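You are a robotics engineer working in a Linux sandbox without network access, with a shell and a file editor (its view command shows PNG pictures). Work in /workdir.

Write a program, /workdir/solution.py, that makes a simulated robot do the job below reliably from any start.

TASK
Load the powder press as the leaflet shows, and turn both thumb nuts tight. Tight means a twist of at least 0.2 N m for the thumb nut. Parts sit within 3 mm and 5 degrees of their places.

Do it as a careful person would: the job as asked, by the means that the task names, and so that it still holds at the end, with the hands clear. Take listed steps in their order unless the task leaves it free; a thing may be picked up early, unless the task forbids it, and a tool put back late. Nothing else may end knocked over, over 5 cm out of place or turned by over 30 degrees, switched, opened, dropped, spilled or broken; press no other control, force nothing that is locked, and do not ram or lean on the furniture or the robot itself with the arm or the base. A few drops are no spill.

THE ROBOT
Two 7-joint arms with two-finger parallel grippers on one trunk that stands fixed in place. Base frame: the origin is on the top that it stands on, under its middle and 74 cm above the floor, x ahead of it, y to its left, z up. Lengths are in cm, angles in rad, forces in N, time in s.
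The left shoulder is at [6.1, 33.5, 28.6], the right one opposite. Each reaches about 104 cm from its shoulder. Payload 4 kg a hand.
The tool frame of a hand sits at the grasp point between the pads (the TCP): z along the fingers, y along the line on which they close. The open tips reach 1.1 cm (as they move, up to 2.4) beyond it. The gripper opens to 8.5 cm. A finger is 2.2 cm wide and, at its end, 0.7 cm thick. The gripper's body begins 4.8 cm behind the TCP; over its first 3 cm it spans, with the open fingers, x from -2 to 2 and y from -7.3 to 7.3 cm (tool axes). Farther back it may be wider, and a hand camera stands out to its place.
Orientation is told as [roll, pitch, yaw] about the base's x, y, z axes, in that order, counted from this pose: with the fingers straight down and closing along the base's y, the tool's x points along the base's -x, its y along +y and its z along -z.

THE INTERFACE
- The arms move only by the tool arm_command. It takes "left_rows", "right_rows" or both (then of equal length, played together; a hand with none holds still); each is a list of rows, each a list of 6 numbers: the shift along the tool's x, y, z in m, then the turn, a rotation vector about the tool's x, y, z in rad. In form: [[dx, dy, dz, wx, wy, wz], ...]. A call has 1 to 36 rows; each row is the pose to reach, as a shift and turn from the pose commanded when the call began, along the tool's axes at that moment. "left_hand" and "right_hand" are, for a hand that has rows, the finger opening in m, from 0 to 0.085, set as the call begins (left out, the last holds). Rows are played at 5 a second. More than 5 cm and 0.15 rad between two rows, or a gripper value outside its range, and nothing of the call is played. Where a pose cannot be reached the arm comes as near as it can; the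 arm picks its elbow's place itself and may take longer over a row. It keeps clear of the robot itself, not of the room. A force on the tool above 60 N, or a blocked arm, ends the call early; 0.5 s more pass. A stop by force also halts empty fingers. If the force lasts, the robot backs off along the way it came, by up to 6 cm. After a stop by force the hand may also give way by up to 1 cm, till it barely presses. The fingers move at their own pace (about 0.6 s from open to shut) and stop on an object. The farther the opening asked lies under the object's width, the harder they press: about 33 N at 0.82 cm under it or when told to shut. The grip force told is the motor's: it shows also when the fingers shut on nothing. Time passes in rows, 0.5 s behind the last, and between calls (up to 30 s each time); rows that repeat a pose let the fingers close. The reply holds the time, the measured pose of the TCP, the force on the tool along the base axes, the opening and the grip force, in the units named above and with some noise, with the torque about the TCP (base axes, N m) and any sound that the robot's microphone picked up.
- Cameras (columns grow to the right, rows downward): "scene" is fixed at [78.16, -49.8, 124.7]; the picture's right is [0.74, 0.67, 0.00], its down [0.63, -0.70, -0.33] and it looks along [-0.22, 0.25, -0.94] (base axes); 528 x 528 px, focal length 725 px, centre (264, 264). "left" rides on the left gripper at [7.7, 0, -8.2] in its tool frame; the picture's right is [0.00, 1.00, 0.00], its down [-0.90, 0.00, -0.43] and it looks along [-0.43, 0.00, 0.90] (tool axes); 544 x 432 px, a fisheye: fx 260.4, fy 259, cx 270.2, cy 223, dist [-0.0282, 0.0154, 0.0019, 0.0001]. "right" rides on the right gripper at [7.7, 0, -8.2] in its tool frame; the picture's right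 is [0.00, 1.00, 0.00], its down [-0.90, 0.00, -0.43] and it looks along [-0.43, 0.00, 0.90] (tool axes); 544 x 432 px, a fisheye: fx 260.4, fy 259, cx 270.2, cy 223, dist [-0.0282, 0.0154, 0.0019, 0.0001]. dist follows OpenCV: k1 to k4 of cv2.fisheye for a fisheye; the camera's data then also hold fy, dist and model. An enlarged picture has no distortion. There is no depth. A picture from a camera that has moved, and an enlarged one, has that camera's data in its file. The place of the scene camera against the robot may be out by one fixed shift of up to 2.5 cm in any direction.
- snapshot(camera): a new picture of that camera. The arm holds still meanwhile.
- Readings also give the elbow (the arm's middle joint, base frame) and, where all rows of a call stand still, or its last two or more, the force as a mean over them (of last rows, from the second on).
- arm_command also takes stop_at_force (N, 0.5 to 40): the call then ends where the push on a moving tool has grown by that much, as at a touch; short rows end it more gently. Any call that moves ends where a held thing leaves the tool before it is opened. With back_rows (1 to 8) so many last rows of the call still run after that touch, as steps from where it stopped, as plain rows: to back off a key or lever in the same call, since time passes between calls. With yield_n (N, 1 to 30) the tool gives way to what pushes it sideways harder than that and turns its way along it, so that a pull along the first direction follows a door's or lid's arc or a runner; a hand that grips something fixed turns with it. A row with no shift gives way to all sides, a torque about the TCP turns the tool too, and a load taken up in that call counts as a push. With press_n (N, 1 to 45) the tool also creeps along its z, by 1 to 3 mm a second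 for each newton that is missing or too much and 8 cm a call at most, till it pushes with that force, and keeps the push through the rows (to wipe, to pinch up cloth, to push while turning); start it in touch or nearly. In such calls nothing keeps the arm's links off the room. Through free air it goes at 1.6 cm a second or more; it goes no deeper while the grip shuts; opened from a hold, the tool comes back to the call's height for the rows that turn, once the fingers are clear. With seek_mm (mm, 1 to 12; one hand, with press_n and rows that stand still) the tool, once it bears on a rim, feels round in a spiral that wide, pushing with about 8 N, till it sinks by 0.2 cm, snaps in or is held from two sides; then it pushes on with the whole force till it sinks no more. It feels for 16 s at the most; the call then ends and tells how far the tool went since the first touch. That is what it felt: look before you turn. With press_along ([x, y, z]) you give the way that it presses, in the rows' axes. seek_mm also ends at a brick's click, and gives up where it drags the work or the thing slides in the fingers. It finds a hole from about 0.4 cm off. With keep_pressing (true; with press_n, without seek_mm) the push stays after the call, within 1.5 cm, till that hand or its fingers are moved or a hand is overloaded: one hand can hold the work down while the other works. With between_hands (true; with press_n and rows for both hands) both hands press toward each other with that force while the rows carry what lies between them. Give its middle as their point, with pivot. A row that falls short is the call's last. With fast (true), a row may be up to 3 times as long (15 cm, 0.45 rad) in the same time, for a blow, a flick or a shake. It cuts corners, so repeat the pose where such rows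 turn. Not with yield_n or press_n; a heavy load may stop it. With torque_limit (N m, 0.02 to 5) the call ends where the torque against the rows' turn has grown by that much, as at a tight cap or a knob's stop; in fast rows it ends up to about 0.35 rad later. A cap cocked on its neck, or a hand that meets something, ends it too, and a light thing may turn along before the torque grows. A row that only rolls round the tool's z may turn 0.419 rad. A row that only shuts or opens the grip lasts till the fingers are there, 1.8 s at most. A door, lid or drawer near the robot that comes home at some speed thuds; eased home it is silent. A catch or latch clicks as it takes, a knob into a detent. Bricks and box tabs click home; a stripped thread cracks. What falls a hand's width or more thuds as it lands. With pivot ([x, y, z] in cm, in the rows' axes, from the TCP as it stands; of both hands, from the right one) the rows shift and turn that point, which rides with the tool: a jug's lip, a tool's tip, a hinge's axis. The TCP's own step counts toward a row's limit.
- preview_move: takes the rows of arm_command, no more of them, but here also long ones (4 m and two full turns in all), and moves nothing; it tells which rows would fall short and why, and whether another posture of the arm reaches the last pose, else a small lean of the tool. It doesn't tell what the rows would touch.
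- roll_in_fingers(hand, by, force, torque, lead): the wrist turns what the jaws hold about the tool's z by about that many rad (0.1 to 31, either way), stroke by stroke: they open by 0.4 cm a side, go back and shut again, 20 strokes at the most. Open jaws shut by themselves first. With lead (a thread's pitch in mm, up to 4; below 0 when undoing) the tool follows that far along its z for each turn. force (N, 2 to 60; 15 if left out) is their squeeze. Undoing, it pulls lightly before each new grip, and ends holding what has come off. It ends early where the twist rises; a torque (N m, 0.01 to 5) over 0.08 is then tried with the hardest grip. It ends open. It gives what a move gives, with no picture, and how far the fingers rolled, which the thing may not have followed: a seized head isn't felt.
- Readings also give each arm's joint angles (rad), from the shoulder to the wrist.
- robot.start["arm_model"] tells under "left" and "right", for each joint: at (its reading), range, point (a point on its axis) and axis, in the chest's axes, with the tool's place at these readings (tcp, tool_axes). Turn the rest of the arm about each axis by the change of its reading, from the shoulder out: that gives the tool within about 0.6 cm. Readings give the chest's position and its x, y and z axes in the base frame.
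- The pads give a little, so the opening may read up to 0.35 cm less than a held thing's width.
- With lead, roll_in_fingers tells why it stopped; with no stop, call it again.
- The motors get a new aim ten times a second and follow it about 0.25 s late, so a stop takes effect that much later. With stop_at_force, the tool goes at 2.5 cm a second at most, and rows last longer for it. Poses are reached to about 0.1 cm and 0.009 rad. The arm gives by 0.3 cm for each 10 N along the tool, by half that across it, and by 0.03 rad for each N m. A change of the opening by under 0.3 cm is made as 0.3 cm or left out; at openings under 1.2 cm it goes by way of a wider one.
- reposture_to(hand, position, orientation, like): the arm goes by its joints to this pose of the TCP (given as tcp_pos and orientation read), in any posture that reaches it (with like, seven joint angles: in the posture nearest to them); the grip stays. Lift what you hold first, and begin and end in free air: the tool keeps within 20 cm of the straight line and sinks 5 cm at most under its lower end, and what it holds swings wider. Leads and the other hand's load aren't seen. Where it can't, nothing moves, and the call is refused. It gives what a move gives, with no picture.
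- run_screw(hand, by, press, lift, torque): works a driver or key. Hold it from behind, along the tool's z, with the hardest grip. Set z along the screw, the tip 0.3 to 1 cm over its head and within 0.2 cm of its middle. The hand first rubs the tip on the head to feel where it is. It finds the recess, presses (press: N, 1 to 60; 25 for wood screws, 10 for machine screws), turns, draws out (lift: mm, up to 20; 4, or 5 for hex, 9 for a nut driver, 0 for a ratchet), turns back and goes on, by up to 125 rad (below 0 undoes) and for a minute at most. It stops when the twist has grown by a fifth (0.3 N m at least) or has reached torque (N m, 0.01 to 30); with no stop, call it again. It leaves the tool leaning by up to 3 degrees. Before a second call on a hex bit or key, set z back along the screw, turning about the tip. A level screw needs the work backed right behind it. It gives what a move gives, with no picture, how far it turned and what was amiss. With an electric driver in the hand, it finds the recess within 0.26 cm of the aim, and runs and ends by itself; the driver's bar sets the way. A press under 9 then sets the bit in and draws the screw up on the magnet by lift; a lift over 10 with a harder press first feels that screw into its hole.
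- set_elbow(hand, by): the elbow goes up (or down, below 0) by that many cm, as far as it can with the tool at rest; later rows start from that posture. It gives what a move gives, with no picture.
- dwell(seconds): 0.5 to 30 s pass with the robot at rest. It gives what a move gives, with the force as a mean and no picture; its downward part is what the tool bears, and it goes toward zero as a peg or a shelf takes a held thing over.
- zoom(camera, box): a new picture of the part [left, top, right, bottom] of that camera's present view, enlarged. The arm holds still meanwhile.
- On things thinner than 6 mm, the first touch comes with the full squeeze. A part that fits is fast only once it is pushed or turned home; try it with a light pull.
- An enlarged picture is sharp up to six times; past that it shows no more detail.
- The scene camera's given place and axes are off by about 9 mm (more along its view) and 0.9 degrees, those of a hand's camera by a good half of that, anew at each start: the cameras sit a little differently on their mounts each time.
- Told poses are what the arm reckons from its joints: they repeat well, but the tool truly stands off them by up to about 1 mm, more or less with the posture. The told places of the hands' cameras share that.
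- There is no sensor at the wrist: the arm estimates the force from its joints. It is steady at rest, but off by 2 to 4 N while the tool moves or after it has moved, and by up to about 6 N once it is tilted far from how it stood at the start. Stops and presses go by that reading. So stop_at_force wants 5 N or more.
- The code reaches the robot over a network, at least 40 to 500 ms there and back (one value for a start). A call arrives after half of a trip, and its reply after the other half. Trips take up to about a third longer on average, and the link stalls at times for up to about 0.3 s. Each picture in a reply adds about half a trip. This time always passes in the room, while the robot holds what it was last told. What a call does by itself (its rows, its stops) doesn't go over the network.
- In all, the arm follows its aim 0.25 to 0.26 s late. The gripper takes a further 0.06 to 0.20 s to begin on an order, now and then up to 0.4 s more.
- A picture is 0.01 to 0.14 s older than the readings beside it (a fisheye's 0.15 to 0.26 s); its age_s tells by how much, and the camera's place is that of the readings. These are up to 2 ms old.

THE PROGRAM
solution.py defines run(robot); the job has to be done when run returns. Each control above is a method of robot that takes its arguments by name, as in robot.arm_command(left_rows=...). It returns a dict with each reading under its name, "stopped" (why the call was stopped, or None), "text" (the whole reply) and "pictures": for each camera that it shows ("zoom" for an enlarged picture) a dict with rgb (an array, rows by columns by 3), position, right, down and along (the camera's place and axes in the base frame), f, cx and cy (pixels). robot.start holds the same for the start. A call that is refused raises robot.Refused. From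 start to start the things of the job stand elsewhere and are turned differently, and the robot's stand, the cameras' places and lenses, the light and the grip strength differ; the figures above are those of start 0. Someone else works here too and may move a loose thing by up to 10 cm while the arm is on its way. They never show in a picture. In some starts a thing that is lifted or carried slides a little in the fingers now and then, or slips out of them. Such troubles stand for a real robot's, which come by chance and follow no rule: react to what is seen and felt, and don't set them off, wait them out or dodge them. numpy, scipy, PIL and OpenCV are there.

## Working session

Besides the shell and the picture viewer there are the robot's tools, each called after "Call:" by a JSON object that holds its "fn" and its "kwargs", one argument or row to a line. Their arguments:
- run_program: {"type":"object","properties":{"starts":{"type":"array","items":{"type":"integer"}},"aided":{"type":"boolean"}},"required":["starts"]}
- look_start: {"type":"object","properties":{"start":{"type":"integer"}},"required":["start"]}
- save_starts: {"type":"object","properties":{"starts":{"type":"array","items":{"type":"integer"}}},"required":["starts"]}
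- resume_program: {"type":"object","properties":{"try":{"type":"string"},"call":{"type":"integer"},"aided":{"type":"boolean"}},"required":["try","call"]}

Start 0 reads:
clock: 0.0
left_tcp_pos: [45.97, 2.57, 36.1]
left_orientation: [0.0, -0.001, 0.0]
left_contact_force: [0.0, 0.0, 0.0]
left_ft_torque: [0.0, 0.0, 0.0]
left_grip_width: 8.5
left_finger_force: 0.0
left_joint angles: [0.258, 0.565, -0.785, 1.063, 0.391, 1.649, 2.213]
left_elbow: [27.6, 28.01, 64.31]
right_tcp_pos: [51.22, -52.85, 29.18]
right_orientation: [-0.002, -0.002, 0.0]
right_contact_force: [0.0, 0.0, 0.0]
right_ft_torque: [0.0, 0.0, 0.0]
right_grip_width: 8.5
right_finger_force: 0.1
right_joint angles: [0.021, 0.513, 0.738, 1.333, -0.34, 1.421, -2.44]
right_elbow: [27.02, -33.3, 65.01]
chest position: [0.0, -0.01, 28.58]
chest axes: [[1.0, 0.0, 0.0], [0.0, 1.0, 0.0], [0.0, 0.0, 1.0]]
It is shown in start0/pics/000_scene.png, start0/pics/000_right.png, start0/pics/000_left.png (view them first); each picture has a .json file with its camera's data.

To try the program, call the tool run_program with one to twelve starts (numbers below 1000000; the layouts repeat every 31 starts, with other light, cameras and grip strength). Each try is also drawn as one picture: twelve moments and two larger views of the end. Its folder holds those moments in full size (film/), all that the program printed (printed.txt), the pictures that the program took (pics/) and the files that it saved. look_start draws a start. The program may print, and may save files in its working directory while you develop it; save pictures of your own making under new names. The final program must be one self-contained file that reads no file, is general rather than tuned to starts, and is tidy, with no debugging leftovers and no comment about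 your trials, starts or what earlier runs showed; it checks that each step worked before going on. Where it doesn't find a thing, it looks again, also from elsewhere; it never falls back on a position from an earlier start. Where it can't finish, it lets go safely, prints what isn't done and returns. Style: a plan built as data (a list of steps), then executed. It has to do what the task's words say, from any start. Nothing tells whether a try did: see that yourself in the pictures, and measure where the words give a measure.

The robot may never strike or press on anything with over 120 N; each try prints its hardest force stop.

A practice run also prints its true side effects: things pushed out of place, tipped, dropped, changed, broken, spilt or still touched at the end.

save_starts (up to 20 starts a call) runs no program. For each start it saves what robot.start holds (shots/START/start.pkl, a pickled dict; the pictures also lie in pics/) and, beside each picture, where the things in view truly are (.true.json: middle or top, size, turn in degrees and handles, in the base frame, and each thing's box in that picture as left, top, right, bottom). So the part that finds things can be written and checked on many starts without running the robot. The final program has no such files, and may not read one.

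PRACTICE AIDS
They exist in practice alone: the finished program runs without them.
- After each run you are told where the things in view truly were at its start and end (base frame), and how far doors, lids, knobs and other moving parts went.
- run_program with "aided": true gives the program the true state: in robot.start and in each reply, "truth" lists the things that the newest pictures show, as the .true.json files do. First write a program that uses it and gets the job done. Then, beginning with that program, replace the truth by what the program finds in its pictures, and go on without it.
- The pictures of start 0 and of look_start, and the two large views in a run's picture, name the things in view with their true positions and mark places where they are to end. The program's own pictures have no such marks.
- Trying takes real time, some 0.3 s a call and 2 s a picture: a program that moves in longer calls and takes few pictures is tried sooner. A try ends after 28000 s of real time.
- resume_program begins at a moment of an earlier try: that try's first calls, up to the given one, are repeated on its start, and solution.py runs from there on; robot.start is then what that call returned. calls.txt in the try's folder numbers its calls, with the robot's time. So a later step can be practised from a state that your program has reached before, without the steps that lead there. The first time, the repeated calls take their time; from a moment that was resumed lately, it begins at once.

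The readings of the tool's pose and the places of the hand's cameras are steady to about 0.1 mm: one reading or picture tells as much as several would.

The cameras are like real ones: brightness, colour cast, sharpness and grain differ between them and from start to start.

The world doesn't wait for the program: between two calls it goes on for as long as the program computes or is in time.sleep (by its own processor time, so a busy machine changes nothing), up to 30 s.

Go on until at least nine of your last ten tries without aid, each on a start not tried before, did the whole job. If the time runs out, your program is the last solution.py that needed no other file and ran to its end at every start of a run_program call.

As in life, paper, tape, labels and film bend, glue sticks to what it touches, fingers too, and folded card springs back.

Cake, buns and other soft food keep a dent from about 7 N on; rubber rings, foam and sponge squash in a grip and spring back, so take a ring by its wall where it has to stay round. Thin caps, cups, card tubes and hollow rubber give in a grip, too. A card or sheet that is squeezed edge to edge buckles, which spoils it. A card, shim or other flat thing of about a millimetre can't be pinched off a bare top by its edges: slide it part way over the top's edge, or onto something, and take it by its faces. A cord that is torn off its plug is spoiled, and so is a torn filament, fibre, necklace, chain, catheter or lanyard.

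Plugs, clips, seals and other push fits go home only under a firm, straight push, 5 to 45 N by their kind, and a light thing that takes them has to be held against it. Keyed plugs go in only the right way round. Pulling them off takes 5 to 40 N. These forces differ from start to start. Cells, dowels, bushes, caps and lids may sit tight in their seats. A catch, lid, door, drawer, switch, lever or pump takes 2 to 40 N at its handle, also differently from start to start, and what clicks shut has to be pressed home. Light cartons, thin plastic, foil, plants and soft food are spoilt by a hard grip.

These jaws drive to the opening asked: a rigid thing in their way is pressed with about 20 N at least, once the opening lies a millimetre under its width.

```bash
cd /workdir; ls -laR . | head -50; cat start0/pics/*.json | head -150
```

```text
.:
total 16
drwxr-xr-x  4 agent agent 4096 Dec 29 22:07 .
drwxr-xr-x 22 root  root  4096 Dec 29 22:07 ..
drwxr-xr-x  2 agent agent 4096 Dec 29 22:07 pics
drwxr-xr-x  3 agent agent 4096 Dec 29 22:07 start0

./pics:
total 8
drwxr-xr-x 2 agent agent 4096 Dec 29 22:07 .
drwxr-xr-x 4 agent agent 4096 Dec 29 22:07 ..

./start0:
total 12
drwxr-xr-x 3 agent agent 4096 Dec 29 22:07 .
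drwxr-xr-x 4 agent agent 4096 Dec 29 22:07 ..
drwxr-xr-x 2 agent agent 4096 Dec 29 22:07 pics

./start0/pics:
total 1048
drwxr-xr-x 2 agent agent   4096 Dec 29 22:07 .
drwxr-xr-x 3 agent agent   4096 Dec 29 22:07 ..
-rw-r--r-- 1 agent agent    265 Jan  1  1970 000_left.json
-rw-r--r-- 1 agent agent 300754 Jan  1  1970 000_left.png
-rw-r--r-- 1 agent agent    271 Jan  1  1970 000_right.json
-rw-r--r-- 1 agent agent 290712 Jan  1  1970 000_right.png
-rw-r--r-- 1 agent agent    193 Jan  1  1970 000_scene.json
-rw-r--r-- 1 agent agent 456943 Jan  1  1970 000_scene.png
{"position": [38.22, 2.51, 44.16], "right": [-0.0009, 1.0, 0.0003], "down": [0.902, 0.0008, 0.4317], "along": [0.4317, 0.0006, -0.902], "f": 260.4, "cx": 270.2, "cy": 223.0, "fy": 259.0, "dist": [-0.0282, 0.0154, 0.0019, 0.0001], "model": "fisheye", "age_s": 0.196}{"position": [43.42, -52.83, 37.31], "right": [-0.0005, 1.0, -0.0006], "down": [0.9018, 0.0007, 0.4322], "along": [0.4322, -0.0003, -0.9018], "f": 260.4, "cx": 270.2, "cy": 223.0, "fy": 259.0, "dist": [-0.0282, 0.0154, 0.0019, 0.0001], "model": "fisheye", "age_s": 0.198}{"position": [78.16, -49.8, 124.7], "right": [0.7408, 0.6717, 0.0], "down": [0.6334, -0.6986, -0.3329], "along": [-0.2236, 0.2466, -0.943], "f": 725.3, "cx": 264.0, "cy": 264.0, "age_s": 0.038}
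```

View /workdir/start0/pics/000_scene.png

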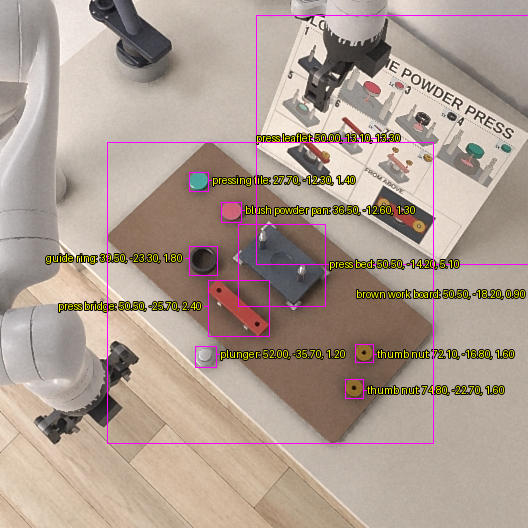

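View /workdir/start0/pics/000_right.png

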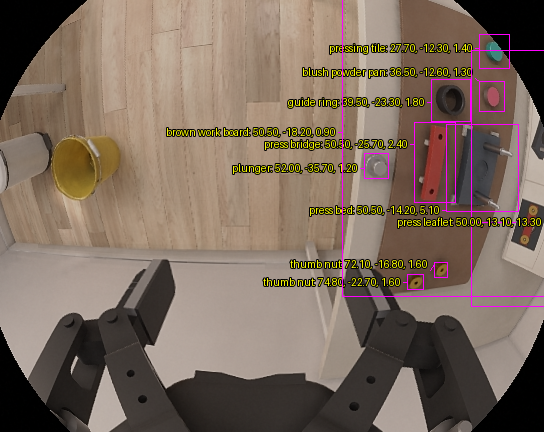

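View /workdir/start0/pics/000_left.png

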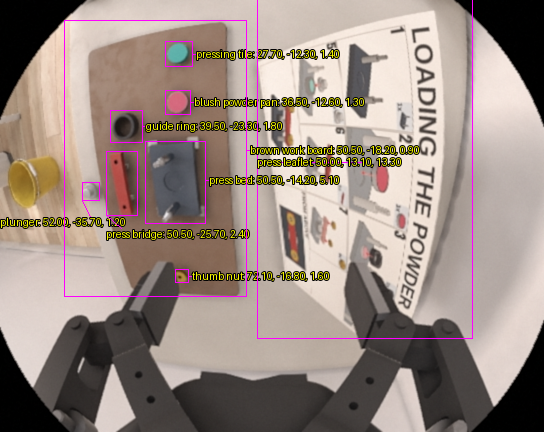

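Call:
{"fn": "save_starts", "kwargs": {
  "starts": [0,1,2,3,4,5,6,7,8,9,10,11,12,13,14,15,16,17,18,19]
}}

```text
shots/0: start.pkl, pics/000_scene.true.json, pics/000_right.true.json, pics/000_left.true.json
shots/1: start.pkl, pics/000_scene.true.json, pics/000_right.true.json, pics/000_left.true.json
shots/2: start.pkl, pics/000_scene.true.json, pics/000_right.true.json, pics/000_left.true.json
shots/3: start.pkl, pics/000_scene.true.json, pics/000_right.true.json, pics/000_left.true.json
shots/4: start.pkl, pics/000_scene.true.json, pics/000_right.true.json, pics/000_left.true.json
shots/5: start.pkl, pics/000_scene.true.json, pics/000_right.true.json, pics/000_left.true.json
shots/6: start.pkl, pics/000_scene.true.json, pics/000_right.true.json, pics/000_left.true.json
shots/7: start.pkl, pics/000_scene.true.json, pics/000_right.true.json, pics/000_left.true.json
shots/8: start.pkl, pics/000_scene.true.json, pics/000_right.true.json, pics/000_left.true.json
shots/9: start.pkl, pics/000_scene.true.json, pics/000_right.true.json, pics/000_left.true.json
shots/10: start.pkl, pics/000_scene.true.json, pics/000_right.true.json, pics/000_left.true.json
shots/11: start.pkl, pics/000_scene.true.json, pics/000_right.true.json, pics/000_left.true.json
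shots/12: start.pkl, pics/000_scene.true.json, pics/000_right.true.json, pics/000_left.true.json
shots/13: start.pkl, pics/000_scene.true.json, pics/000_right.true.json, pics/000_left.true.json
shots/14: start.pkl, pics/000_scene.true.json, pics/000_right.true.json, pics/000_left.true.json
shots/15: start.pkl, pics/000_scene.true.json, pics/000_right.true.json, pics/000_left.true.json
shots/16: start.pkl, pics/000_scene.true.json, pics/000_right.true.json, pics/000_left.true.json
shots/17: start.pkl, pics/000_scene.true.json, pics/000_right.true.json, pics/000_left.true.json
shots/18: start.pkl, pics/000_scene.true.json, pics/000_right.true.json, pics/000_left.true.json
shots/19: start.pkl, pics/000_scene.true.json, pics/000_right.true.json, pics/000_left.true.json
```

```bash
cd /workdir; nproc; free -g; python3 -V; python3 -c "import cv2, scipy, numpy; print(cv2.__version__, scipy.__version__, numpy.__version__)"; pip list 2>/dev/null
```

```text
2
               total        used        free      shared  buff/cache   available
Mem:               3           0           3           0           0           3
Swap:              0           0           0
Python 3.13.15
4.12.0 1.16.1 2.3.5
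```

Call:
{"fn": "save_starts", "kwargs": {
  "starts": [20,21,22,23,24,25,26,27,28,29,30]
}}

```text
shots/20: start.pkl, pics/000_scene.true.json, pics/000_right.true.json, pics/000_left.true.json
shots/21: start.pkl, pics/000_scene.true.json, pics/000_right.true.json, pics/000_left.true.json
shots/22: start.pkl, pics/000_scene.true.json, pics/000_right.true.json, pics/000_left.true.json
shots/23: start.pkl, pics/000_scene.true.json, pics/000_right.true.json, pics/000_left.true.json
shots/24: start.pkl, pics/000_scene.true.json, pics/000_right.true.json, pics/000_left.true.json
shots/25: start.pkl, pics/000_scene.true.json, pics/000_right.true.json, pics/000_left.true.json
shots/26: start.pkl, pics/000_scene.true.json, pics/000_right.true.json, pics/000_left.true.json
shots/27: start.pkl, pics/000_scene.true.json, pics/000_right.true.json, pics/000_left.true.json
shots/28: start.pkl, pics/000_scene.true.json, pics/000_right.true.json, pics/000_left.true.json
shots/29: start.pkl, pics/000_scene.true.json, pics/000_right.true.json, pics/000_left.true.json
shots/30: start.pkl, pics/000_scene.true.json, pics/000_right.true.json, pics/000_left.true.json
```

```bash
cd /workdir; ls -R shots/0; cat shots/0/pics/000_scene.true.json; echo; python3 -c "
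import pickle
d=pickle.load(open('shots/0/start.pkl','rb'))
for k,v in d.items():
    if k=='pictures':
        for c,p in v.items(): print(c,{a:(b if a!='rgb' else b.shape) for a,b in p.items()})
    else: print(k,':',v)
"
```

```text
shots/0:
pics
start.pkl

shots/0/pics:
000_left.json
000_left.png
000_left.true.json
000_right.json
000_right.png
000_right.true.json
000_scene.json
000_scene.png
000_scene.true.json
{"time_s": 0.0, "things": [{"name": "blush powder pan", "centre": [36.5, -12.6, 1.3], "size": [3.7, 3.7, 1.0], "yaw": -87.0, "tilt": 0, "foot_top_z": [0.8, 1.8], "box": [221, 202, 241, 222]}, {"name": "guide ring", "centre": [39.5, -23.3, 1.8], "size": [5.0, 5.0, 2.0], "yaw": 8.0, "tilt": 0, "foot_top_z": [0.8, 2.8], "box": [189, 246, 217, 275]}, {"name": "pressing tile", "centre": [27.7, -12.3, 1.4], "size": [3.6, 3.6, 1.2], "yaw": -18.0, "tilt": 0, "foot_top_z": [0.8, 2.0], "box": [189, 172, 208, 191]}, {"name": "plunger", "centre": [52.0, -35.7, 1.2], "size": [3.6, 3.6, 2.4], "yaw": -30.0, "tilt": 0, "foot_top_z": [0.0, 2.4], "box": [195, 346, 216, 367]}, {"name": "press bridge", "centre": [50.5, -25.7, 2.4], "size": [12.4, 2.6, 1.2], "yaw": 0.0, "tilt": 0, "foot_top_z": [1.8, 3.0], "box": [208, 280, 269, 336]}, {"name": "thumb nut", "centre": [74.8, -22.7, 1.6], "size": [3.0, 3.0, 1.5], "yaw": 73.0, "tilt": 0, "foot_top_z": [0.8, 2.3], "box": [345, 379, 363, 398]}, {"name": "thumb nut", "centre": [72.1, -16.8, 1.6], "size": [3.0, 3.0, 1.5], "yaw": 118.0, "tilt": 0, "foot_top_z": [0.8, 2.3], "box": [355, 344, 373, 362]}, {"name": "press leaflet", "centre": [50.0, 13.1, 13.3], "size": [42.0, 19.3, 26.5], "yaw": 7.0, "tilt": 0, "foot_top_z": [0.0, 26.5], "box": [256, 15, 528, 264]}, {"name": "press bed", "centre": [50.5, -14.2, 5.1], "size": [13.6, 8.4, 8.6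], "yaw": 0.0, "tilt": 0, "foot_top_z": [0.8, 9.4], "box": [238, 224, 325, 306]}, {"name": "brown work board", "centre": [50.5, -18.2, 0.9], "size": [56.0, 28.0, 1.8], "yaw": 0.0, "tilt": 0, "foot_top_z": [0.0, 1.8], "box": [107, 142, 433, 443]}]}
stopped : None
text : clock: 0.0
left_tcp_pos: [45.97, 2.57, 36.1]
left_orientation: [0.0, -0.001, 0.0]
left_contact_force: [0.0, 0.0, 0.0]
left_ft_torque: [0.0, 0.0, 0.0]
left_grip_width: 8.5
left_finger_force: 0.0
left_joint angles: [0.258, 0.565, -0.785, 1.063, 0.391, 1.649, 2.213]
left_elbow: [27.6, 28.01, 64.31]
right_tcp_pos: [51.22, -52.85, 29.18]
right_orientation: [-0.002, -0.002, 0.0]
right_contact_force: [0.0, 0.0, 0.0]
right_ft_torque: [0.0, 0.0, 0.0]
right_grip_width: 8.5
right_finger_force: 0.1
right_joint angles: [0.021, 0.513, 0.738, 1.333, -0.34, 1.421, -2.44]
right_elbow: [27.02, -33.3, 65.01]
chest position: [0.0, -0.01, 28.58]
chest axes: [[1.0, 0.0, 0.0], [0.0, 1.0, 0.0], [0.0, 0.0, 1.0]]
clock : 0.0
left_tcp_pos : [45.97, 2.57, 36.1]
left_orientation : [0.0, -0.001, 0.0]
left_contact_force : [0.0, 0.0, 0.0]
left_ft_torque : [0.0, 0.0, 0.0]
left_grip_width : 8.5
left_finger_force : 0.0
left_joint angles : [0.258, 0.565, -0.785, 1.063, 0.391, 1.649, 2.213]
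left_elbow : [27.6, 28.01, 64.31]
right_tcp_pos : [51.22, -52.85, 29.18]
right_orientation : [-0.002, -0.002, 0.0]
right_contact_force : [0.0, 0.0, 0.0]
right_ft_torque : [0.0, 0.0, 0.0]
right_grip_width : 8.5
right_finger_force : 0.1
right_joint angles : [0.021, 0.513, 0.738, 1.333, -0.34, 1.421, -2.44]
right_elbow : [27.02, -33.3, 65.01]
chest position : [0.0, -0.01, 28.58]
chest axes : [[1.0, 0.0, 0.0], [0.0, 1.0, 0.0], [0.0, 0.0, 1.0]]
scene {'position': array([ 78.16, -49.8 , 124.7 ]), 'right': array([0.7408, 0.6717, 0.    ]), 'down': array([ 0.6334, -0.6986, -0.3329]), 'along': array([-0.2236,  0.2466, -0.943 ]), 'f': 725.3, 'cx': 264.0, 'cy': 264.0, 'age_s': 0.038, 'rgb': (528, 528, 3)}
right {'position': array([ 43.42, -52.83,  37.31]), 'right': array([-5.e-04,  1.e+00, -6.e-04]), 'down': array([9.018e-01, 7.000e-04, 4.322e-01]), 'along': array([ 4.322e-01, -3.000e-04, -9.018e-01]), 'f': 260.4, 'cx': 270.2, 'cy': 223.0, 'fy': 259.0, 'dist': array([-0.0282,  0.0154,  0.0019,  0.0001]), 'model': 'fisheye', 'age_s': 0.198, 'rgb': (432, 544, 3)}
left {'position': array([38.22,  2.51, 44.16]), 'right': array([-9.e-04,  1.e+00,  3.e-04]), 'down': array([9.020e-01, 8.000e-04, 4.317e-01]), 'along': array([ 4.317e-01,  6.000e-04, -9.020e-01]), 'f': 260.4, 'cx': 270.2, 'cy': 223.0, 'fy': 259.0, 'dist': array([-0.0282,  0.0154,  0.0019,  0.0001]), 'model': 'fisheye', 'age_s': 0.196, 'rgb': (432, 544, 3)}
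arm_model : {'left': {'at': [0.25883, 0.56618, -0.7854, 1.06325, 0.39095, 1.64864, 2.2136], 'range': [[-3.05433, 3.05433], [-2.19911, 2.19911], [-3.05433, 3.05433], [0.03491, 2.53073], [-3.05433, 3.05433], [-2.04204, 2.04204], [-3.05433, 3.05433]], 'point': [[6.0, 33.0, -12.83], [6.14, 33.52, 0.0], [17.21, 31.25, 17.76], [27.63, 28.02, 35.76], [39.61, 11.06, 37.64], [45.94, 2.6, 38.47], [45.94, 2.58, 21.73]], 'axis': [[0.0, 0.0, -1.0], [0.256, 0.9667, 0.0], [0.5185, -0.1373, 0.844], [0.7579, 0.5308, -0.3792], [0.598, -0.7976, 0.0787], [0.8001, 0.5999, 0.0007], [0.0011, -0.0003, -1.0]], 'slides': [False, False, False, False, False, False, False], 'tcp': [45.96, 2.58, 7.52], 'tool_axes': [[-1.0, -0.0006, -0.0011], [-0.0006, 1.0, -0.0003], [0.0011, -0.0003, -1.0]]}, 'right': {'at': [0.02112, 0.5133, 0.73827, 1.33361, -0.34104, 1.42017, -2.43962], 'range': [[-3.05433, 3.05433], [-2.19911, 2.19911], [-3.05433, 3.05433], [0.03491, 2.53073], [-3.05433, 3.05433], [-2.04204, 2.04204], [-3.05433, 3.05433]], 'point': [[6.0, -33.0, -12.83], [6.01, -33.54, 0.0], [16.35, -33.96, 18.33], [27.04, -33.26, 36.45], [43.15, -46.08, 33.15], [51.16, -52.83, 31.58], [51.2, -52.83, 14.83]], 'axis': [[0.0, 0.0, 1.0], [-0.0212, 0.9998, 0.0], [-0.4909, -0.0104, -0.8712], [0.5705, 0.7519, -0.3305], [-0.7553, 0.6383, 0.1482], [0.6455, 0.7637, 0.0003], [-0.0016, 0.0009, 1.0]], 'slides': [False, False, False, False, False, False, False], 'tcp': [51.22, -52.85, 0.63], 'tool_axes': [[-1.0, -0.0002, -0.0016], [-0.0002, 1.0, -0.0009], [0.0016, -0.0009, -1.0]]}}
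```

```bash
cd /workdir; cat > tab.py <<'E'
import pickle, json, numpy as np
from PIL import Image
for s in range(31):
    d=pickle.load(open(f'shots/{s}/start.pkl','rb'))
    T={}
    for c in ['scene','left','right']:
        for t in json.load(open(f'shots/{s}/pics/000_{c}.true.json'))['things']:
            T[(t['name'],tuple(t['centre']))]=t
    print('==',s,d['left_tcp_pos'],d['right_tcp_pos'],d['pictures']['scene']['position'], d['chest position'], d['pictures']['scene']['f'],d['pictures']['left']['f'])
    print('   ',' | '.join(f"{t['name'].split()[-1]} {t['centre']} {t['yaw']:.0f}" for k,t in sorted(T.items())))
    print('   ',' | '.join(f"{t['size']}" for k,t in sorted(T.items())))
ims=[Image.fromarray(pickle.load(open(f'shots/{s}/start.pkl','rb'))['pictures']['scene']['rgb']) for s in range(31)]
for j in range(3):
    W=Image.new('RGB',(528*4,528*3))
    for i,im in enumerate(ims[j*12:j*12+12]): W.paste(im,(528*(i%4),528*(i//4)))
    W.save(f'pics/all{j}.png')
E
python3 tab.py
```

```text
== 0 [45.97, 2.57, 36.1] [51.22, -52.85, 29.18] [ 78.16 -49.8  124.7 ] [0.0, -0.01, 28.58] 725.3 260.4
    pan [36.5, -12.6, 1.3] -87 | board [50.5, -18.2, 0.9] 0 | ring [39.5, -23.3, 1.8] 8 | plunger [52.0, -35.7, 1.2] -30 | bed [50.5, -14.2, 5.1] 0 | bridge [50.5, -25.7, 2.4] 0 | leaflet [50.0, 13.1, 13.3] 7 | tile [27.7, -12.3, 1.4] -18 | nut [72.1, -16.8, 1.6] 118 | nut [74.8, -22.7, 1.6] 73
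    [3.7, 3.7, 1.0] | [56.0, 28.0, 1.8] | [5.0, 5.0, 2.0] | [3.6, 3.6, 2.4] | [13.6, 8.4, 8.6] | [12.4, 2.6, 1.2] | [42.0, 19.3, 26.5] | [3.6, 3.6, 1.2] | [3.0, 3.0, 1.5] | [3.0, 3.0, 1.5]
== 1 [45.89, 2.85, 36.08] [49.28, -50.12, 34.42] [ 76.8  -36.61  92.15] [-0.0, 0.0, 28.59] 522.7 260.4
    pan [39.5, -24.6, 1.3] 36 | board [50.5, -18.2, 0.9] 0 | ring [35.6, -16.8, 1.8] 103 | plunger [65.8, -19.6, 2.0] -49 | bed [50.5, -14.2, 5.1] 0 | bridge [48.2, -25.4, 2.3] -151 | leaflet [54.1, 12.0, 13.3] 9 | tile [32.1, -28.7, 1.4] 128 | nut [51.6, -33.2, 1.1] -27 | nut [75.8, -16.4, 1.6] 132
    [3.7, 3.7, 1.0] | [56.0, 28.0, 1.8] | [5.0, 5.0, 2.0] | [3.6, 3.6, 2.4] | [13.6, 8.4, 8.6] | [12.4, 2.6, 1.2] | [42.0, 19.3, 26.5] | [3.6, 3.6, 1.2] | [3.0, 3.0, 1.5] | [3.0, 3.0, 1.5]
== 2 [45.81, -4.27, 36.07] [50.97, -44.96, 25.58] [ 71.12 -43.75  96.22] [-0.01, 0.01, 28.59] 559.5 260.4
    pan [36.2, -25.0, 1.3] 57 | board [50.5, -18.2, 0.9] 0 | ring [36.8, -17.3, 1.8] -23 | plunger [82.3, -22.5, 1.2] -68 | bed [50.5, -14.2, 5.1] 0 | bridge [56.9, -21.9, 1.4] -175 | leaflet [49.6, 12.6, 13.3] -12 | tile [21.2, -20.5, 1.0] 139 | nut [53.3, -34.6, 0.8] 180 | nut [68.8, -20.6, 1.6] 172
    [3.7, 3.7, 1.0] | [56.0, 28.0, 1.8] | [5.0, 5.0, 2.0] | [3.6, 3.6, 2.4] | [13.6, 8.4, 8.6] | [12.4, 2.6, 1.2] | [42.0, 19.3, 26.5] | [3.6, 3.6, 1.2] | [3.0, 3.0, 1.5] | [3.0, 3.0, 1.5]
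== 3 [54.35, 1.21, 29.34] [48.65, -52.76, 26.66] [ 58.88 -38.66  93.03] [0.02, -0.01, 28.57] 538.7 260.4
    pan [37.0, -10.7, 1.3] 0 | board [50.5, -18.2, 0.9] 0 | ring [36.0, -17.5, 1.8] 38 | plunger [47.1, -34.7, 1.2] -136 | bed [50.5, -14.2, 5.1] 0 | bridge [38.4, -25.6, 1.4] -7 | leaflet [53.8, 9.4, 13.3] -3 | tile [27.5, -12.3, 1.4] -112 | nut [67.0, -8.8, 1.6] -59 | nut [77.7, -16.3, 1.6] 115
    [3.7, 3.7, 1.0] | [56.0, 28.0, 1.8] | [5.0, 5.0, 2.0] | [3.6, 3.6, 2.4] | [13.6, 8.4, 8.6] | [12.4, 2.6, 1.2] | [42.0, 19.3, 26.5] | [3.6, 3.6, 1.2] | [3.0, 3.0, 1.5] | [3.0, 3.0, 1.5]
== 4 [45.99, -1.06, 36.08] [50.97, -47.52, 26.28] [ 90.99 -48.94  80.01] [0.01, -0.0, 28.6] 647.7 260.4
    pan [37.0, -10.7, 1.3] 0 | board [50.5, -18.2, 0.9] 0 | ring [37.0, -19.2, 1.8] 0 | plunger [77.8, -13.9, 2.0] 11 | bed [50.5, -14.2, 5.1] 0 | bridge [46.2, -26.5, 2.1] 89 | leaflet [52.1, 11.1, 13.3] -7 | tile [22.1, -18.6, 1.3] 39 | nut [69.7, -6.2, 1.6] -108 | nut [75.7, -19.8, 1.6] -110
    [3.7, 3.7, 1.0] | [56.0, 28.0, 1.8] | [5.0, 5.0, 2.0] | [3.6, 3.6, 2.4] | [13.6, 8.4, 8.6] | [12.4, 2.6, 1.2] | [42.0, 19.3, 26.5] | [3.6, 3.6, 1.2] | [3.0, 3.0, 1.5] | [3.0, 3.0, 1.5]
== 5 [54.11, 4.9, 34.65] [51.35, -46.0, 27.6] [ 67.31 -35.98  90.9 ] [0.0, -0.01, 28.56] 494.8 260.4
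    pan [39.1, -16.7, 1.3] -30 | board [50.5, -18.2, 0.9] 0 | ring [35.4, -23.9, 1.8] 83 | plunger [49.6, -5.0, 2.0] -179 | bed [50.5, -14.2, 5.1] 0 | bridge [55.7, -25.6, 2.2] -177 | leaflet [51.2, 10.3, 13.3] -1 | tile [24.3, -11.3, 1.4] 71 | nut [49.6, -34.6, 0.8] 96 | nut [73.0, -21.6, 1.6] -104
    [3.7, 3.7, 1.0] | [56.0, 28.0, 1.8] | [5.0, 5.0, 2.0] | [3.6, 3.6, 2.4] | [13.6, 8.4, 8.6] | [12.4, 2.6, 1.2] | [42.0, 19.3, 26.5] | [3.6, 3.6, 1.2] | [3.0, 3.0, 1.5] | [3.0, 3.0, 1.5]
== 6 [54.07, 5.78, 30.09] [47.49, -38.31, 31.06] [ 72.26 -36.88  93.66] [-0.0, 0.02, 28.55] 487.5 260.4
    pan [37.0, -10.7, 1.3] 0 | board [50.5, -18.2, 0.9] 0 | ring [35.4, -22.1, 1.8] 58 | plunger [66.8, -28.8, 2.0] -75 | bed [50.5, -14.2, 5.1] 0 | bridge [50.5, -25.7, 2.4] 0 | leaflet [51.2, 10.6, 13.3] 5 | tile [17.2, -14.9, 0.6] 152 | nut [47.2, -32.1, 1.6] -30 | nut [73.4, -22.2, 1.6] -111
    [3.7, 3.7, 1.0] | [56.0, 28.0, 1.8] | [5.0, 5.0, 2.0] | [3.6, 3.6, 2.4] | [13.6, 8.4, 8.6] | [12.4, 2.6, 1.2] | [42.0, 19.3, 26.5] | [3.6, 3.6, 1.2] | [3.0, 3.0, 1.5] | [3.0, 3.0, 1.5]
== 7 [54.2, 4.0, 34.9] [42.21, -46.23, 28.27] [ 53.47 -50.12  86.79] [-0.01, 0.0, 28.59] 725.3 260.4
    pan [31.6, -16.6, 1.3] 1 | board [45.5, -18.2, 0.9] 0 | ring [32.3, -25.5, 1.8] 97 | plunger [55.9, -26.9, 2.0] -125 | bed [45.5, -14.2, 5.1] 0 | bridge [42.3, -24.7, 2.4] -148 | leaflet [49.0, 9.2, 13.3] 0 | tile [26.2, -10.0, 1.4] -5 | nut [62.5, -29.0, 1.6] 171 | nut [67.6, -15.4, 1.6] 58
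    [3.7, 3.7, 1.0] | [56.0, 28.0, 1.8] | [5.0, 5.0, 2.0] | [3.6, 3.6, 2.4] | [13.6, 8.4, 8.6] | [12.4, 2.6, 1.2] | [42.0, 19.3, 26.5] | [3.6, 3.6, 1.2] | [3.0, 3.0, 1.5] | [3.0, 3.0, 1.5]
== 8 [54.35, 0.73, 28.71] [51.7, -46.83, 27.13] [ 69.32 -46.11  95.44] [-0.0, 0.0, 28.57] 570.6 260.4
    pan [37.0, -10.7, 1.3] 0 | board [50.5, -18.2, 0.9] 0 | ring [37.0, -19.2, 1.8] 0 | plunger [67.5, -14.3, 2.0] -19 | bed [50.5, -14.2, 5.1] 0 | bridge [54.4, -25.5, 2.4] -21 | leaflet [46.8, 13.0, 13.3] 4 | tile [40.5, -30.5, 1.4] -107 | nut [64.5, -22.7, 1.6] -148 | nut [76.3, -17.9, 1.6] -47
    [3.7, 3.7, 1.0] | [56.0, 28.0, 1.8] | [5.0, 5.0, 2.0] | [3.6, 3.6, 2.4] | [13.6, 8.4, 8.6] | [12.4, 2.6, 1.2] | [42.0, 19.3, 26.5] | [3.6, 3.6, 1.2] | [3.0, 3.0, 1.5] | [3.0, 3.0, 1.5]
== 9 [46.01, 0.44, 36.06] [44.29, -48.27, 35.66] [ 45.85 -41.37  97.13] [-0.01, 0.0, 28.58] 471.1 260.4
    pan [35.5, -25.7, 1.3] 134 | board [45.5, -18.2, 0.9] 0 | ring [31.5, -15.6, 1.8] -136 | plunger [70.8, -9.6, 2.0] -58 | bed [45.5, -14.2, 5.1] 0 | bridge [45.5, -25.7, 2.4] 0 | leaflet [46.7, 11.1, 13.3] -8 | tile [12.5, -15.8, 0.6] 135 | nut [37.8, -32.8, 1.3] -34 | nut [71.7, -17.2, 1.6] -23
    [3.7, 3.7, 1.0] | [56.0, 28.0, 1.8] | [5.0, 5.0, 2.0] | [3.6, 3.6, 2.4] | [13.6, 8.4, 8.6] | [12.4, 2.6, 1.2] | [42.0, 19.3, 26.5] | [3.6, 3.6, 1.2] | [3.0, 3.0, 1.5] | [3.0, 3.0, 1.5]
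== 10 [45.88, 2.41, 36.0] [47.93, -45.3, 28.71] [ 53.52 -37.7   93.13] [0.02, -0.01, 28.58] 586.9 260.4
    pan [37.3, -12.8, 1.3] 147 | board [50.5, -18.2, 0.9] 0 | ring [37.0, -19.2, 1.8] 0 | plunger [46.5, -34.5, 1.2] 107 | bed [50.5, -14.2, 5.1] 0 | bridge [52.5, -22.6, 1.9] 171 | leaflet [46.1, 10.5, 13.3] 8 | tile [21.9, -21.7, 1.2] -20 | nut [57.9, -30.8, 1.6] 177 | nut [71.8, -17.4, 1.6] -34
    [3.7, 3.7, 1.0] | [56.0, 28.0, 1.8] | [5.0, 5.0, 2.0] | [3.6, 3.6, 2.4] | [13.6, 8.4, 8.6] | [12.4, 2.6, 1.2] | [42.0, 19.3, 26.5] | [3.6, 3.6, 1.2] | [3.0, 3.0, 1.5] | [3.0, 3.0, 1.5]
== 11 [54.08, 5.48, 32.4] [38.38, -45.32, 33.5] [ 42.3  -45.73  94.29] [-0.01, 0.01, 28.58] 624.8 260.4
    pan [37.0, -10.7, 1.3] 0 | board [50.5, -18.2, 0.9] 0 | ring [37.0, -19.2, 1.8] 0 | plunger [79.8, -10.6, 1.7] -73 | bed [50.5, -14.2, 5.1] 0 | bridge [50.5, -25.7, 2.4] 0 | leaflet [46.4, 10.3, 13.3] -2 | tile [35.5, -27.8, 1.4] -114 | nut [62.3, -31.1, 1.6] -67 | nut [69.9, -20.7, 1.6] -44
    [3.7, 3.7, 1.0] | [56.0, 28.0, 1.8] | [5.0, 5.0, 2.0] | [3.6, 3.6, 2.4] | [13.6, 8.4, 8.6] | [12.4, 2.6, 1.2] | [42.0, 19.3, 26.5] | [3.6, 3.6, 1.2] | [3.0, 3.0, 1.5] | [3.0, 3.0, 1.5]
== 12 [45.99, 0.92, 36.04] [41.28, -52.66, 27.52] [ 49.73 -39.32  96.02] [0.01, -0.02, 28.6] 630.3 260.4
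    pan [34.7, -25.5, 1.3] 85 | board [50.5, -18.2, 0.9] 0 | ring [37.0, -19.2, 1.8] 0 | plunger [72.5, -8.0, 2.0] -81 | bed [50.5, -14.2, 5.1] 0 | bridge [53.2, -23.6, 2.3] 10 | leaflet [54.9, 12.6, 13.3] 0 | tile [27.6, -25.5, 1.4] -19 | nut [46.3, -6.4, 1.6] -39 | nut [72.6, -18.8, 1.6] -142
    [3.7, 3.7, 1.0] | [56.0, 28.0, 1.8] | [5.0, 5.0, 2.0] | [3.6, 3.6, 2.4] | [13.6, 8.4, 8.6] | [12.4, 2.6, 1.2] | [42.0, 19.3, 26.5] | [3.6, 3.6, 1.2] | [3.0, 3.0, 1.5] | [3.0, 3.0, 1.5]
== 13 [46.01, 0.45, 35.99] [48.64, -40.24, 31.45] [ 52.17 -35.17  95.29] [-0.0, -0.01, 28.58] 625.2 260.4
    pan [39.7, -25.6, 1.3] 144 | board [50.5, -18.2, 0.9] 0 | ring [37.0, -19.2, 1.8] 0 | plunger [77.7, -10.9, 2.0] 56 | bed [50.5, -14.2, 5.1] 0 | bridge [56.6, -25.3, 2.1] 152 | leaflet [51.0, 12.2, 13.3] -4 | tile [30.2, -19.3, 1.4] -103 | nut [56.2, -33.1, 1.1] 128 | nut [76.4, -19.0, 1.6] 153
    [3.7, 3.7, 1.0] | [56.0, 28.0, 1.8] | [5.0, 5.0, 2.0] | [3.6, 3.6, 2.4] | [13.6, 8.4, 8.6] | [12.4, 2.6, 1.2] | [42.0, 19.3, 26.5] | [3.6, 3.6, 1.2] | [3.0, 3.0, 1.5] | [3.0, 3.0, 1.5]
== 14 [54.01, 5.5, 34.66] [50.47, -47.05, 33.18] [ 50.97 -37.95  93.65] [0.01, 0.01, 28.59] 644.2 260.4
    pan [35.7, -14.4, 1.3] 173 | board [50.5, -18.2, 0.9] 0 | ring [37.2, -22.2, 1.8] 113 | plunger [67.9, -5.6, 2.0] -58 | bed [50.5, -14.2, 5.1] 0 | bridge [50.3, -26.5, 1.4] -87 | leaflet [47.5, 12.4, 13.3] -6 | tile [24.9, -14.5, 1.4] 4 | nut [65.2, -25.5, 1.6] 149 | nut [71.3, -17.7, 1.6] 35
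    [3.7, 3.7, 1.0] | [56.0, 28.0, 1.8] | [5.0, 5.0, 2.0] | [3.6, 3.6, 2.4] | [13.6, 8.4, 8.6] | [12.4, 2.6, 1.2] | [42.0, 19.3, 26.5] | [3.6, 3.6, 1.2] | [3.0, 3.0, 1.5] | [3.0, 3.0, 1.5]
== 15 [53.99, 6.16, 28.47] [49.06, -42.83, 35.08] [ 85.46 -40.21  89.09] [-0.01, 0.01, 28.58] 517.9 260.4
    pan [42.0, -10.7, 1.3] 0 | board [55.5, -18.2, 0.9] 0 | ring [42.9, -21.5, 1.8] 149 | plunger [63.3, -5.7, 2.0] -11 | bed [55.5, -14.2, 5.1] 0 | bridge [60.9, -23.3, 2.0] 178 | leaflet [55.2, 10.3, 13.3] 4 | tile [46.8, -31.0, 1.4] 90 | nut [71.0, -6.2, 1.6] 42 | nut [79.5, -19.4, 1.6] 135
    [3.7, 3.7, 1.0] | [56.0, 28.0, 1.8] | [5.0, 5.0, 2.0] | [3.6, 3.6, 2.4] | [13.6, 8.4, 8.6] | [12.4, 2.6, 1.2] | [42.0, 19.3, 26.5] | [3.6, 3.6, 1.2] | [3.0, 3.0, 1.5] | [3.0, 3.0, 1.5]
== 16 [45.98, -0.85, 36.04] [47.75, -38.39, 28.31] [ 73.01 -35.2   91.6 ] [-0.01, -0.02, 28.58] 509.0 260.4
    pan [37.2, -13.8, 1.3] 178 | board [50.5, -18.2, 0.9] 0 | ring [37.8, -24.6, 1.8] 136 | plunger [60.9, -29.3, 2.0] 67 | bed [50.5, -14.2, 5.1] 0 | bridge [49.0, -23.9, 2.4] 16 | leaflet [50.3, 11.7, 13.3] 4 | tile [29.5, -24.1, 1.4] -108 | nut [65.4, -10.6, 1.6] -20 | nut [77.7, -19.0, 1.6] -148
    [3.7, 3.7, 1.0] | [56.0, 28.0, 1.8] | [5.0, 5.0, 2.0] | [3.6, 3.6, 2.4] | [13.6, 8.4, 8.6] | [12.4, 2.6, 1.2] | [42.0, 19.3, 26.5] | [3.6, 3.6, 1.2] | [3.0, 3.0, 1.5] | [3.0, 3.0, 1.5]
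== 17 [53.97, 6.45, 32.23] [49.88, -51.18, 31.75] [ 71.3  -42.32  90.46] [-0.02, 0.01, 28.59] 525.8 260.4
    pan [36.6, -12.5, 1.3] 79 | board [50.5, -18.2, 0.9] 0 | ring [37.0, -19.2, 1.8] 0 | plunger [61.2, -29.3, 2.0] -35 | bed [50.5, -14.2, 5.1] 0 | bridge [48.8, -24.6, 2.2] 40 | leaflet [53.0, 10.4, 13.3] -7 | tile [23.5, -8.4, 1.4] -27 | nut [58.8, -7.1, 1.6] 93 | nut [77.9, -17.1, 1.6] 159
    [3.7, 3.7, 1.0] | [56.0, 28.0, 1.8] | [5.0, 5.0, 2.0] | [3.6, 3.6, 2.4] | [13.6, 8.4, 8.6] | [12.4, 2.6, 1.2] | [42.0, 19.3, 26.5] | [3.6, 3.6, 1.2] | [3.0, 3.0, 1.5] | [3.0, 3.0, 1.5]
== 18 [45.95, -2.45, 36.12] [44.31, -43.75, 35.22] [ 57.75 -39.79  92.59] [-0.0, -0.01, 28.58] 538.5 260.4
    pan [32.0, -10.7, 1.3] 0 | board [45.5, -18.2, 0.9] 0 | ring [32.5, -21.2, 1.8] -147 | plunger [62.8, -8.3, 2.0] 142 | bed [45.5, -14.2, 5.1] 0 | bridge [45.5, -25.7, 2.4] 0 | leaflet [48.3, 12.4, 13.3] -3 | tile [20.8, -14.2, 1.4] 172 | nut [65.1, -18.2, 1.6] 9 | nut [75.6, -23.2, 0.8] -54
    [3.7, 3.7, 1.0] | [56.0, 28.0, 1.8] | [5.0, 5.0, 2.0] | [3.6, 3.6, 2.4] | [13.6, 8.4, 8.6] | [12.4, 2.6, 1.2] | [42.0, 19.3, 26.5] | [3.6, 3.6, 1.2] | [3.0, 3.0, 1.5] | [3.0, 3.0, 1.5]
== 19 [45.88, -3.5, 36.09] [38.12, -43.48, 34.75] [ 63.66 -52.35  94.26] [-0.01, -0.0, 28.57] 643.4 260.4
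    pan [37.7, -14.9, 1.3] -110 | board [50.5, -18.2, 0.9] 0 | ring [35.2, -24.0, 1.8] 170 | plunger [70.5, -8.5, 2.0] -14 | bed [50.5, -14.2, 5.1] 0 | bridge [51.0, -23.8, 2.3] -171 | leaflet [49.0, 11.8, 13.3] -9 | tile [42.1, -31.7, 1.4] 40 | nut [51.4, -6.1, 1.6] -61 | nut [68.9, -17.3, 1.6] -124
    [3.7, 3.7, 1.0] | [56.0, 28.0, 1.8] | [5.0, 5.0, 2.0] | [3.6, 3.6, 2.4] | [13.6, 8.4, 8.6] | [12.4, 2.6, 1.2] | [42.0, 19.3, 26.5] | [3.6, 3.6, 1.2] | [3.0, 3.0, 1.5] | [3.0, 3.0, 1.5]
== 20 [46.01, -0.56, 36.07] [39.42, -37.44, 29.2] [ 72.72 -51.72  92.3 ] [-0.01, -0.0, 28.58] 554.6 260.4
    pan [42.0, -10.7, 1.3] 0 | board [55.5, -18.2, 0.9] 0 | ring [43.3, -18.6, 1.8] -56 | plunger [69.1, -25.3, 2.0] -151 | bed [55.5, -14.2, 5.1] 0 | bridge [58.8, -26.4, 2.4] 68 | leaflet [54.7, 10.6, 13.3] -5 | tile [42.9, -27.0, 1.4] 54 | nut [50.3, -27.2, 1.6] 68 | nut [79.8, -20.7, 1.6] 41
    [3.7, 3.7, 1.0] | [56.0, 28.0, 1.8] | [5.0, 5.0, 2.0] | [3.6, 3.6, 2.4] | [13.6, 8.4, 8.6] | [12.4, 2.6, 1.2] | [42.0, 19.3, 26.5] | [3.6, 3.6, 1.2] | [3.0, 3.0, 1.5] | [3.0, 3.0, 1.5]
== 21 [54.02, 5.91, 32.62] [48.03, -41.46, 26.6] [ 64.8  -45.12  89.25] [0.01, 0.02, 28.59] 599.4 260.4
    pan [37.3, -12.8, 1.3] 162 | board [50.5, -18.2, 0.9] 0 | ring [37.2, -26.5, 1.8] 61 | plunger [57.7, -33.2, 1.7] 174 | bed [50.5, -14.2, 5.1] 0 | bridge [50.5, -25.7, 2.4] 0 | leaflet [53.2, 9.4, 13.3] 3 | tile [24.7, -14.3, 1.4] 161 | nut [65.9, -27.3, 1.6] -75 | nut [69.3, -20.7, 1.6] -161
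    [3.7, 3.7, 1.0] | [56.0, 28.0, 1.8] | [5.0, 5.0, 2.0] | [3.6, 3.6, 2.4] | [13.6, 8.4, 8.6] | [12.4, 2.6, 1.2] | [42.0, 19.3, 26.5] | [3.6, 3.6, 1.2] | [3.0, 3.0, 1.5] | [3.0, 3.0, 1.5]
== 22 [53.82, 7.36, 28.99] [42.23, -42.34, 29.95] [ 94.08 -56.87  77.65] [0.01, -0.01, 28.59] 630.9 260.4
    pan [32.0, -10.7, 1.3] 0 | board [45.5, -18.2, 0.9] 0 | ring [33.8, -16.8, 1.8] 178 | plunger [43.9, -32.9, 1.8] 125 | bed [45.5, -14.2, 5.1] 0 | bridge [45.0, -24.6, 2.4] -155 | leaflet [41.2, 12.5, 13.3] -13 | tile [56.0, -19.7, 1.4] -112 | nut [54.8, -29.4, 1.6] -149 | nut [74.1, -16.3, 1.3] 49
    [3.7, 3.7, 1.0] | [56.0, 28.0, 1.8] | [5.0, 5.0, 2.0] | [3.6, 3.6, 2.4] | [13.6, 8.4, 8.6] | [12.4, 2.6, 1.2] | [42.0, 19.3, 26.5] | [3.6, 3.6, 1.2] | [3.0, 3.0, 1.5] | [3.0, 3.0, 1.5]
== 23 [46.0, 2.32, 36.04] [48.26, -44.83, 36.08] [ 54.32 -34.6   93.37] [-0.0, 0.01, 28.57] 545.4 260.4
    pan [37.0, -10.7, 1.3] 0 | board [50.5, -18.2, 0.9] 0 | ring [37.1, -24.7, 1.8] 81 | plunger [67.5, -5.6, 2.0] 150 | bed [50.5, -14.2, 5.1] 0 | bridge [50.5, -25.7, 2.4] 0 | leaflet [53.3, 12.4, 13.3] -6 | tile [22.8, -15.9, 1.4] 28 | nut [69.0, -11.6, 1.6] -47 | nut [74.9, -18.8, 1.6] -122
    [3.7, 3.7, 1.0] | [56.0, 28.0, 1.8] | [5.0, 5.0, 2.0] | [3.6, 3.6, 2.4] | [13.6, 8.4, 8.6] | [12.4, 2.6, 1.2] | [42.0, 19.3, 26.5] | [3.6, 3.6, 1.2] | [3.0, 3.0, 1.5] | [3.0, 3.0, 1.5]
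== 24 [53.85, 7.13, 33.75] [48.76, -37.58, 32.73] [ 63.91 -38.8   90.76] [-0.01, 0.02, 28.58] 534.1 260.4
    pan [37.0, -10.7, 1.3] 0 | board [50.5, -18.2, 0.9] 0 | ring [37.0, -19.2, 1.8] 0 | plunger [60.6, -5.3, 2.0] -75 | bed [50.5, -14.2, 5.1] 0 | bridge [46.2, -25.4, 2.3] -40 | leaflet [46.5, 10.5, 13.3] -3 | tile [21.6, -13.5, 1.1] -50 | nut [71.4, -24.3, 1.6] -15 | nut [75.3, -18.0, 1.6] 121
    [3.7, 3.7, 1.0] | [56.0, 28.0, 1.8] | [5.0, 5.0, 2.0] | [3.6, 3.6, 2.4] | [13.6, 8.4, 8.6] | [12.4, 2.6, 1.2] | [42.0, 19.3, 26.5] | [3.6, 3.6, 1.2] | [3.0, 3.0, 1.5] | [3.0, 3.0, 1.5]
== 25 [45.99, 0.76, 36.07] [39.9, -48.39, 29.46] [ 74.62 -44.73  92.75] [0.01, 0.01, 28.57] 535.1 260.4
    pan [37.1, -24.4, 1.3] -6 | board [50.5, -18.2, 0.9] 0 | ring [44.4, -24.7, 1.8] -118 | plunger [66.5, -26.0, 2.0] -23 | bed [50.5, -14.2, 5.1] 0 | bridge [56.3, -26.6, 2.0] 117 | leaflet [51.9, 11.3, 13.3] 1 | tile [24.3, -23.1, 1.4] -114 | nut [75.1, -22.1, 1.6] 170 | nut [82.6, -12.8, 0.8] -1
    [3.7, 3.7, 1.0] | [56.0, 28.0, 1.8] | [5.0, 5.0, 2.0] | [3.6, 3.6, 2.4] | [13.6, 8.4, 8.6] | [12.4, 2.6, 1.2] | [42.0, 19.3, 26.5] | [3.6, 3.6, 1.2] | [3.0, 3.0, 1.5] | [3.0, 3.0, 1.5]
== 26 [45.85, 3.39, 36.07] [45.2, -30.22, 33.51] [ 68.48 -40.9   88.63] [0.01, 0.01, 28.58] 508.4 260.4
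    pan [37.0, -10.7, 1.3] 0 | board [50.5, -18.2, 0.9] 0 | ring [40.5, -23.8, 1.8] -162 | plunger [48.8, -31.5, 2.0] -13 | bed [50.5, -14.2, 5.1] 0 | bridge [55.0, -23.1, 1.9] 180 | leaflet [53.3, 10.7, 13.3] -1 | tile [45.2, -5.2, 1.4] -159 | nut [69.6, -20.9, 1.6] 55 | nut [71.1, -5.7, 1.6] -131
    [3.7, 3.7, 1.0] | [56.0, 28.0, 1.8] | [5.0, 5.0, 2.0] | [3.6, 3.6, 2.4] | [13.6, 8.4, 8.6] | [12.4, 2.6, 1.2] | [42.0, 19.3, 26.5] | [3.6, 3.6, 1.2] | [3.0, 3.0, 1.5] | [3.0, 3.0, 1.5]
== 27 [45.94, -1.56, 36.04] [46.42, -42.13, 27.6] [ 50.24 -41.23  92.57] [-0.01, 0.0, 28.58] 578.9 260.4
    pan [35.7, -13.1, 1.3] 126 | board [50.5, -18.2, 0.9] 0 | ring [40.0, -25.8, 1.8] -77 | plunger [72.4, -13.7, 2.0] -136 | bed [50.5, -14.2, 5.1] 0 | bridge [50.5, -25.7, 2.4] 0 | leaflet [52.5, 11.2, 13.3] -9 | tile [23.1, -11.4, 1.4] 165 | nut [65.4, -14.5, 1.6] -131 | nut [72.7, -21.1, 1.6] 28
    [3.7, 3.7, 1.0] | [56.0, 28.0, 1.8] | [5.0, 5.0, 2.0] | [3.6, 3.6, 2.4] | [13.6, 8.4, 8.6] | [12.4, 2.6, 1.2] | [42.0, 19.3, 26.5] | [3.6, 3.6, 1.2] | [3.0, 3.0, 1.5] | [3.0, 3.0, 1.5]
== 28 [45.95, 1.63, 36.06] [45.99, -42.58, 27.39] [ 78.93 -51.52 123.75] [0.01, 0.01, 28.58] 725.3 260.4
    pan [42.0, -14.6, 1.3] -146 | board [55.5, -18.2, 0.9] 0 | ring [43.3, -26.5, 1.8] 123 | plunger [69.9, -16.2, 2.0] 46 | bed [55.5, -14.2, 5.1] 0 | bridge [57.4, -25.5, 2.4] -176 | leaflet [56.7, 10.7, 13.3] 5 | tile [33.1, -23.3, 1.4] 152 | nut [63.0, -31.7, 1.6] -71 | nut [79.6, -15.3, 1.6] -109
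    [3.7, 3.7, 1.0] | [56.0, 28.0, 1.8] | [5.0, 5.0, 2.0] | [3.6, 3.6, 2.4] | [13.6, 8.4, 8.6] | [12.4, 2.6, 1.2] | [42.0, 19.3, 26.5] | [3.6, 3.6, 1.2] | [3.0, 3.0, 1.5] | [3.0, 3.0, 1.5]
== 29 [45.97, 0.31, 36.01] [47.94, -45.39, 25.86] [ 75.   -39.53  96.33] [0.01, 0.0, 28.58] 574.0 260.4
    pan [37.0, -10.7, 1.3] 0 | board [50.5, -18.2, 0.9] 0 | ring [36.6, -23.7, 1.8] -145 | plunger [72.1, -10.7, 2.0] 142 | bed [50.5, -14.2, 5.1] 0 | bridge [56.2, -23.1, 1.9] 170 | leaflet [46.0, 10.7, 13.3] 6 | tile [55.5, -33.1, 1.1] 41 | nut [68.5, -26.3, 1.6] 26 | nut [77.8, -17.1, 1.6] 96
    [3.7, 3.7, 1.0] | [56.0, 28.0, 1.8] | [5.0, 5.0, 2.0] | [3.6, 3.6, 2.4] | [13.6, 8.4, 8.6] | [12.4, 2.6, 1.2] | [42.0, 19.3, 26.5] | [3.6, 3.6, 1.2] | [3.0, 3.0, 1.5] | [3.0, 3.0, 1.5]
== 30 [54.32, -1.04, 29.42] [51.04, -43.74, 27.22] [ 65.74 -43.94  97.9 ] [0.01, 0.02, 28.58] 563.2 260.4
    pan [35.6, -13.1, 1.3] 121 | board [50.5, -18.2, 0.9] 0 | ring [37.5, -21.2, 1.8] -31 | plunger [79.5, -10.4, 1.7] -139 | bed [50.5, -14.2, 5.1] 0 | bridge [50.5, -25.7, 2.4] 0 | leaflet [46.4, 12.1, 13.3] 2 | tile [34.8, -29.1, 1.4] 25 | nut [47.2, -4.5, 1.6] -159 | nut [69.0, -20.6, 1.6] 141
    [3.7, 3.7, 1.0] | [56.0, 28.0, 1.8] | [5.0, 5.0, 2.0] | [3.6, 3.6, 2.4] | [13.6, 8.4, 8.6] | [12.4, 2.6, 1.2] | [42.0, 19.3, 26.5] | [3.6, 3.6, 1.2] | [3.0, 3.0, 1.5] | [3.0, 3.0, 1.5]
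```

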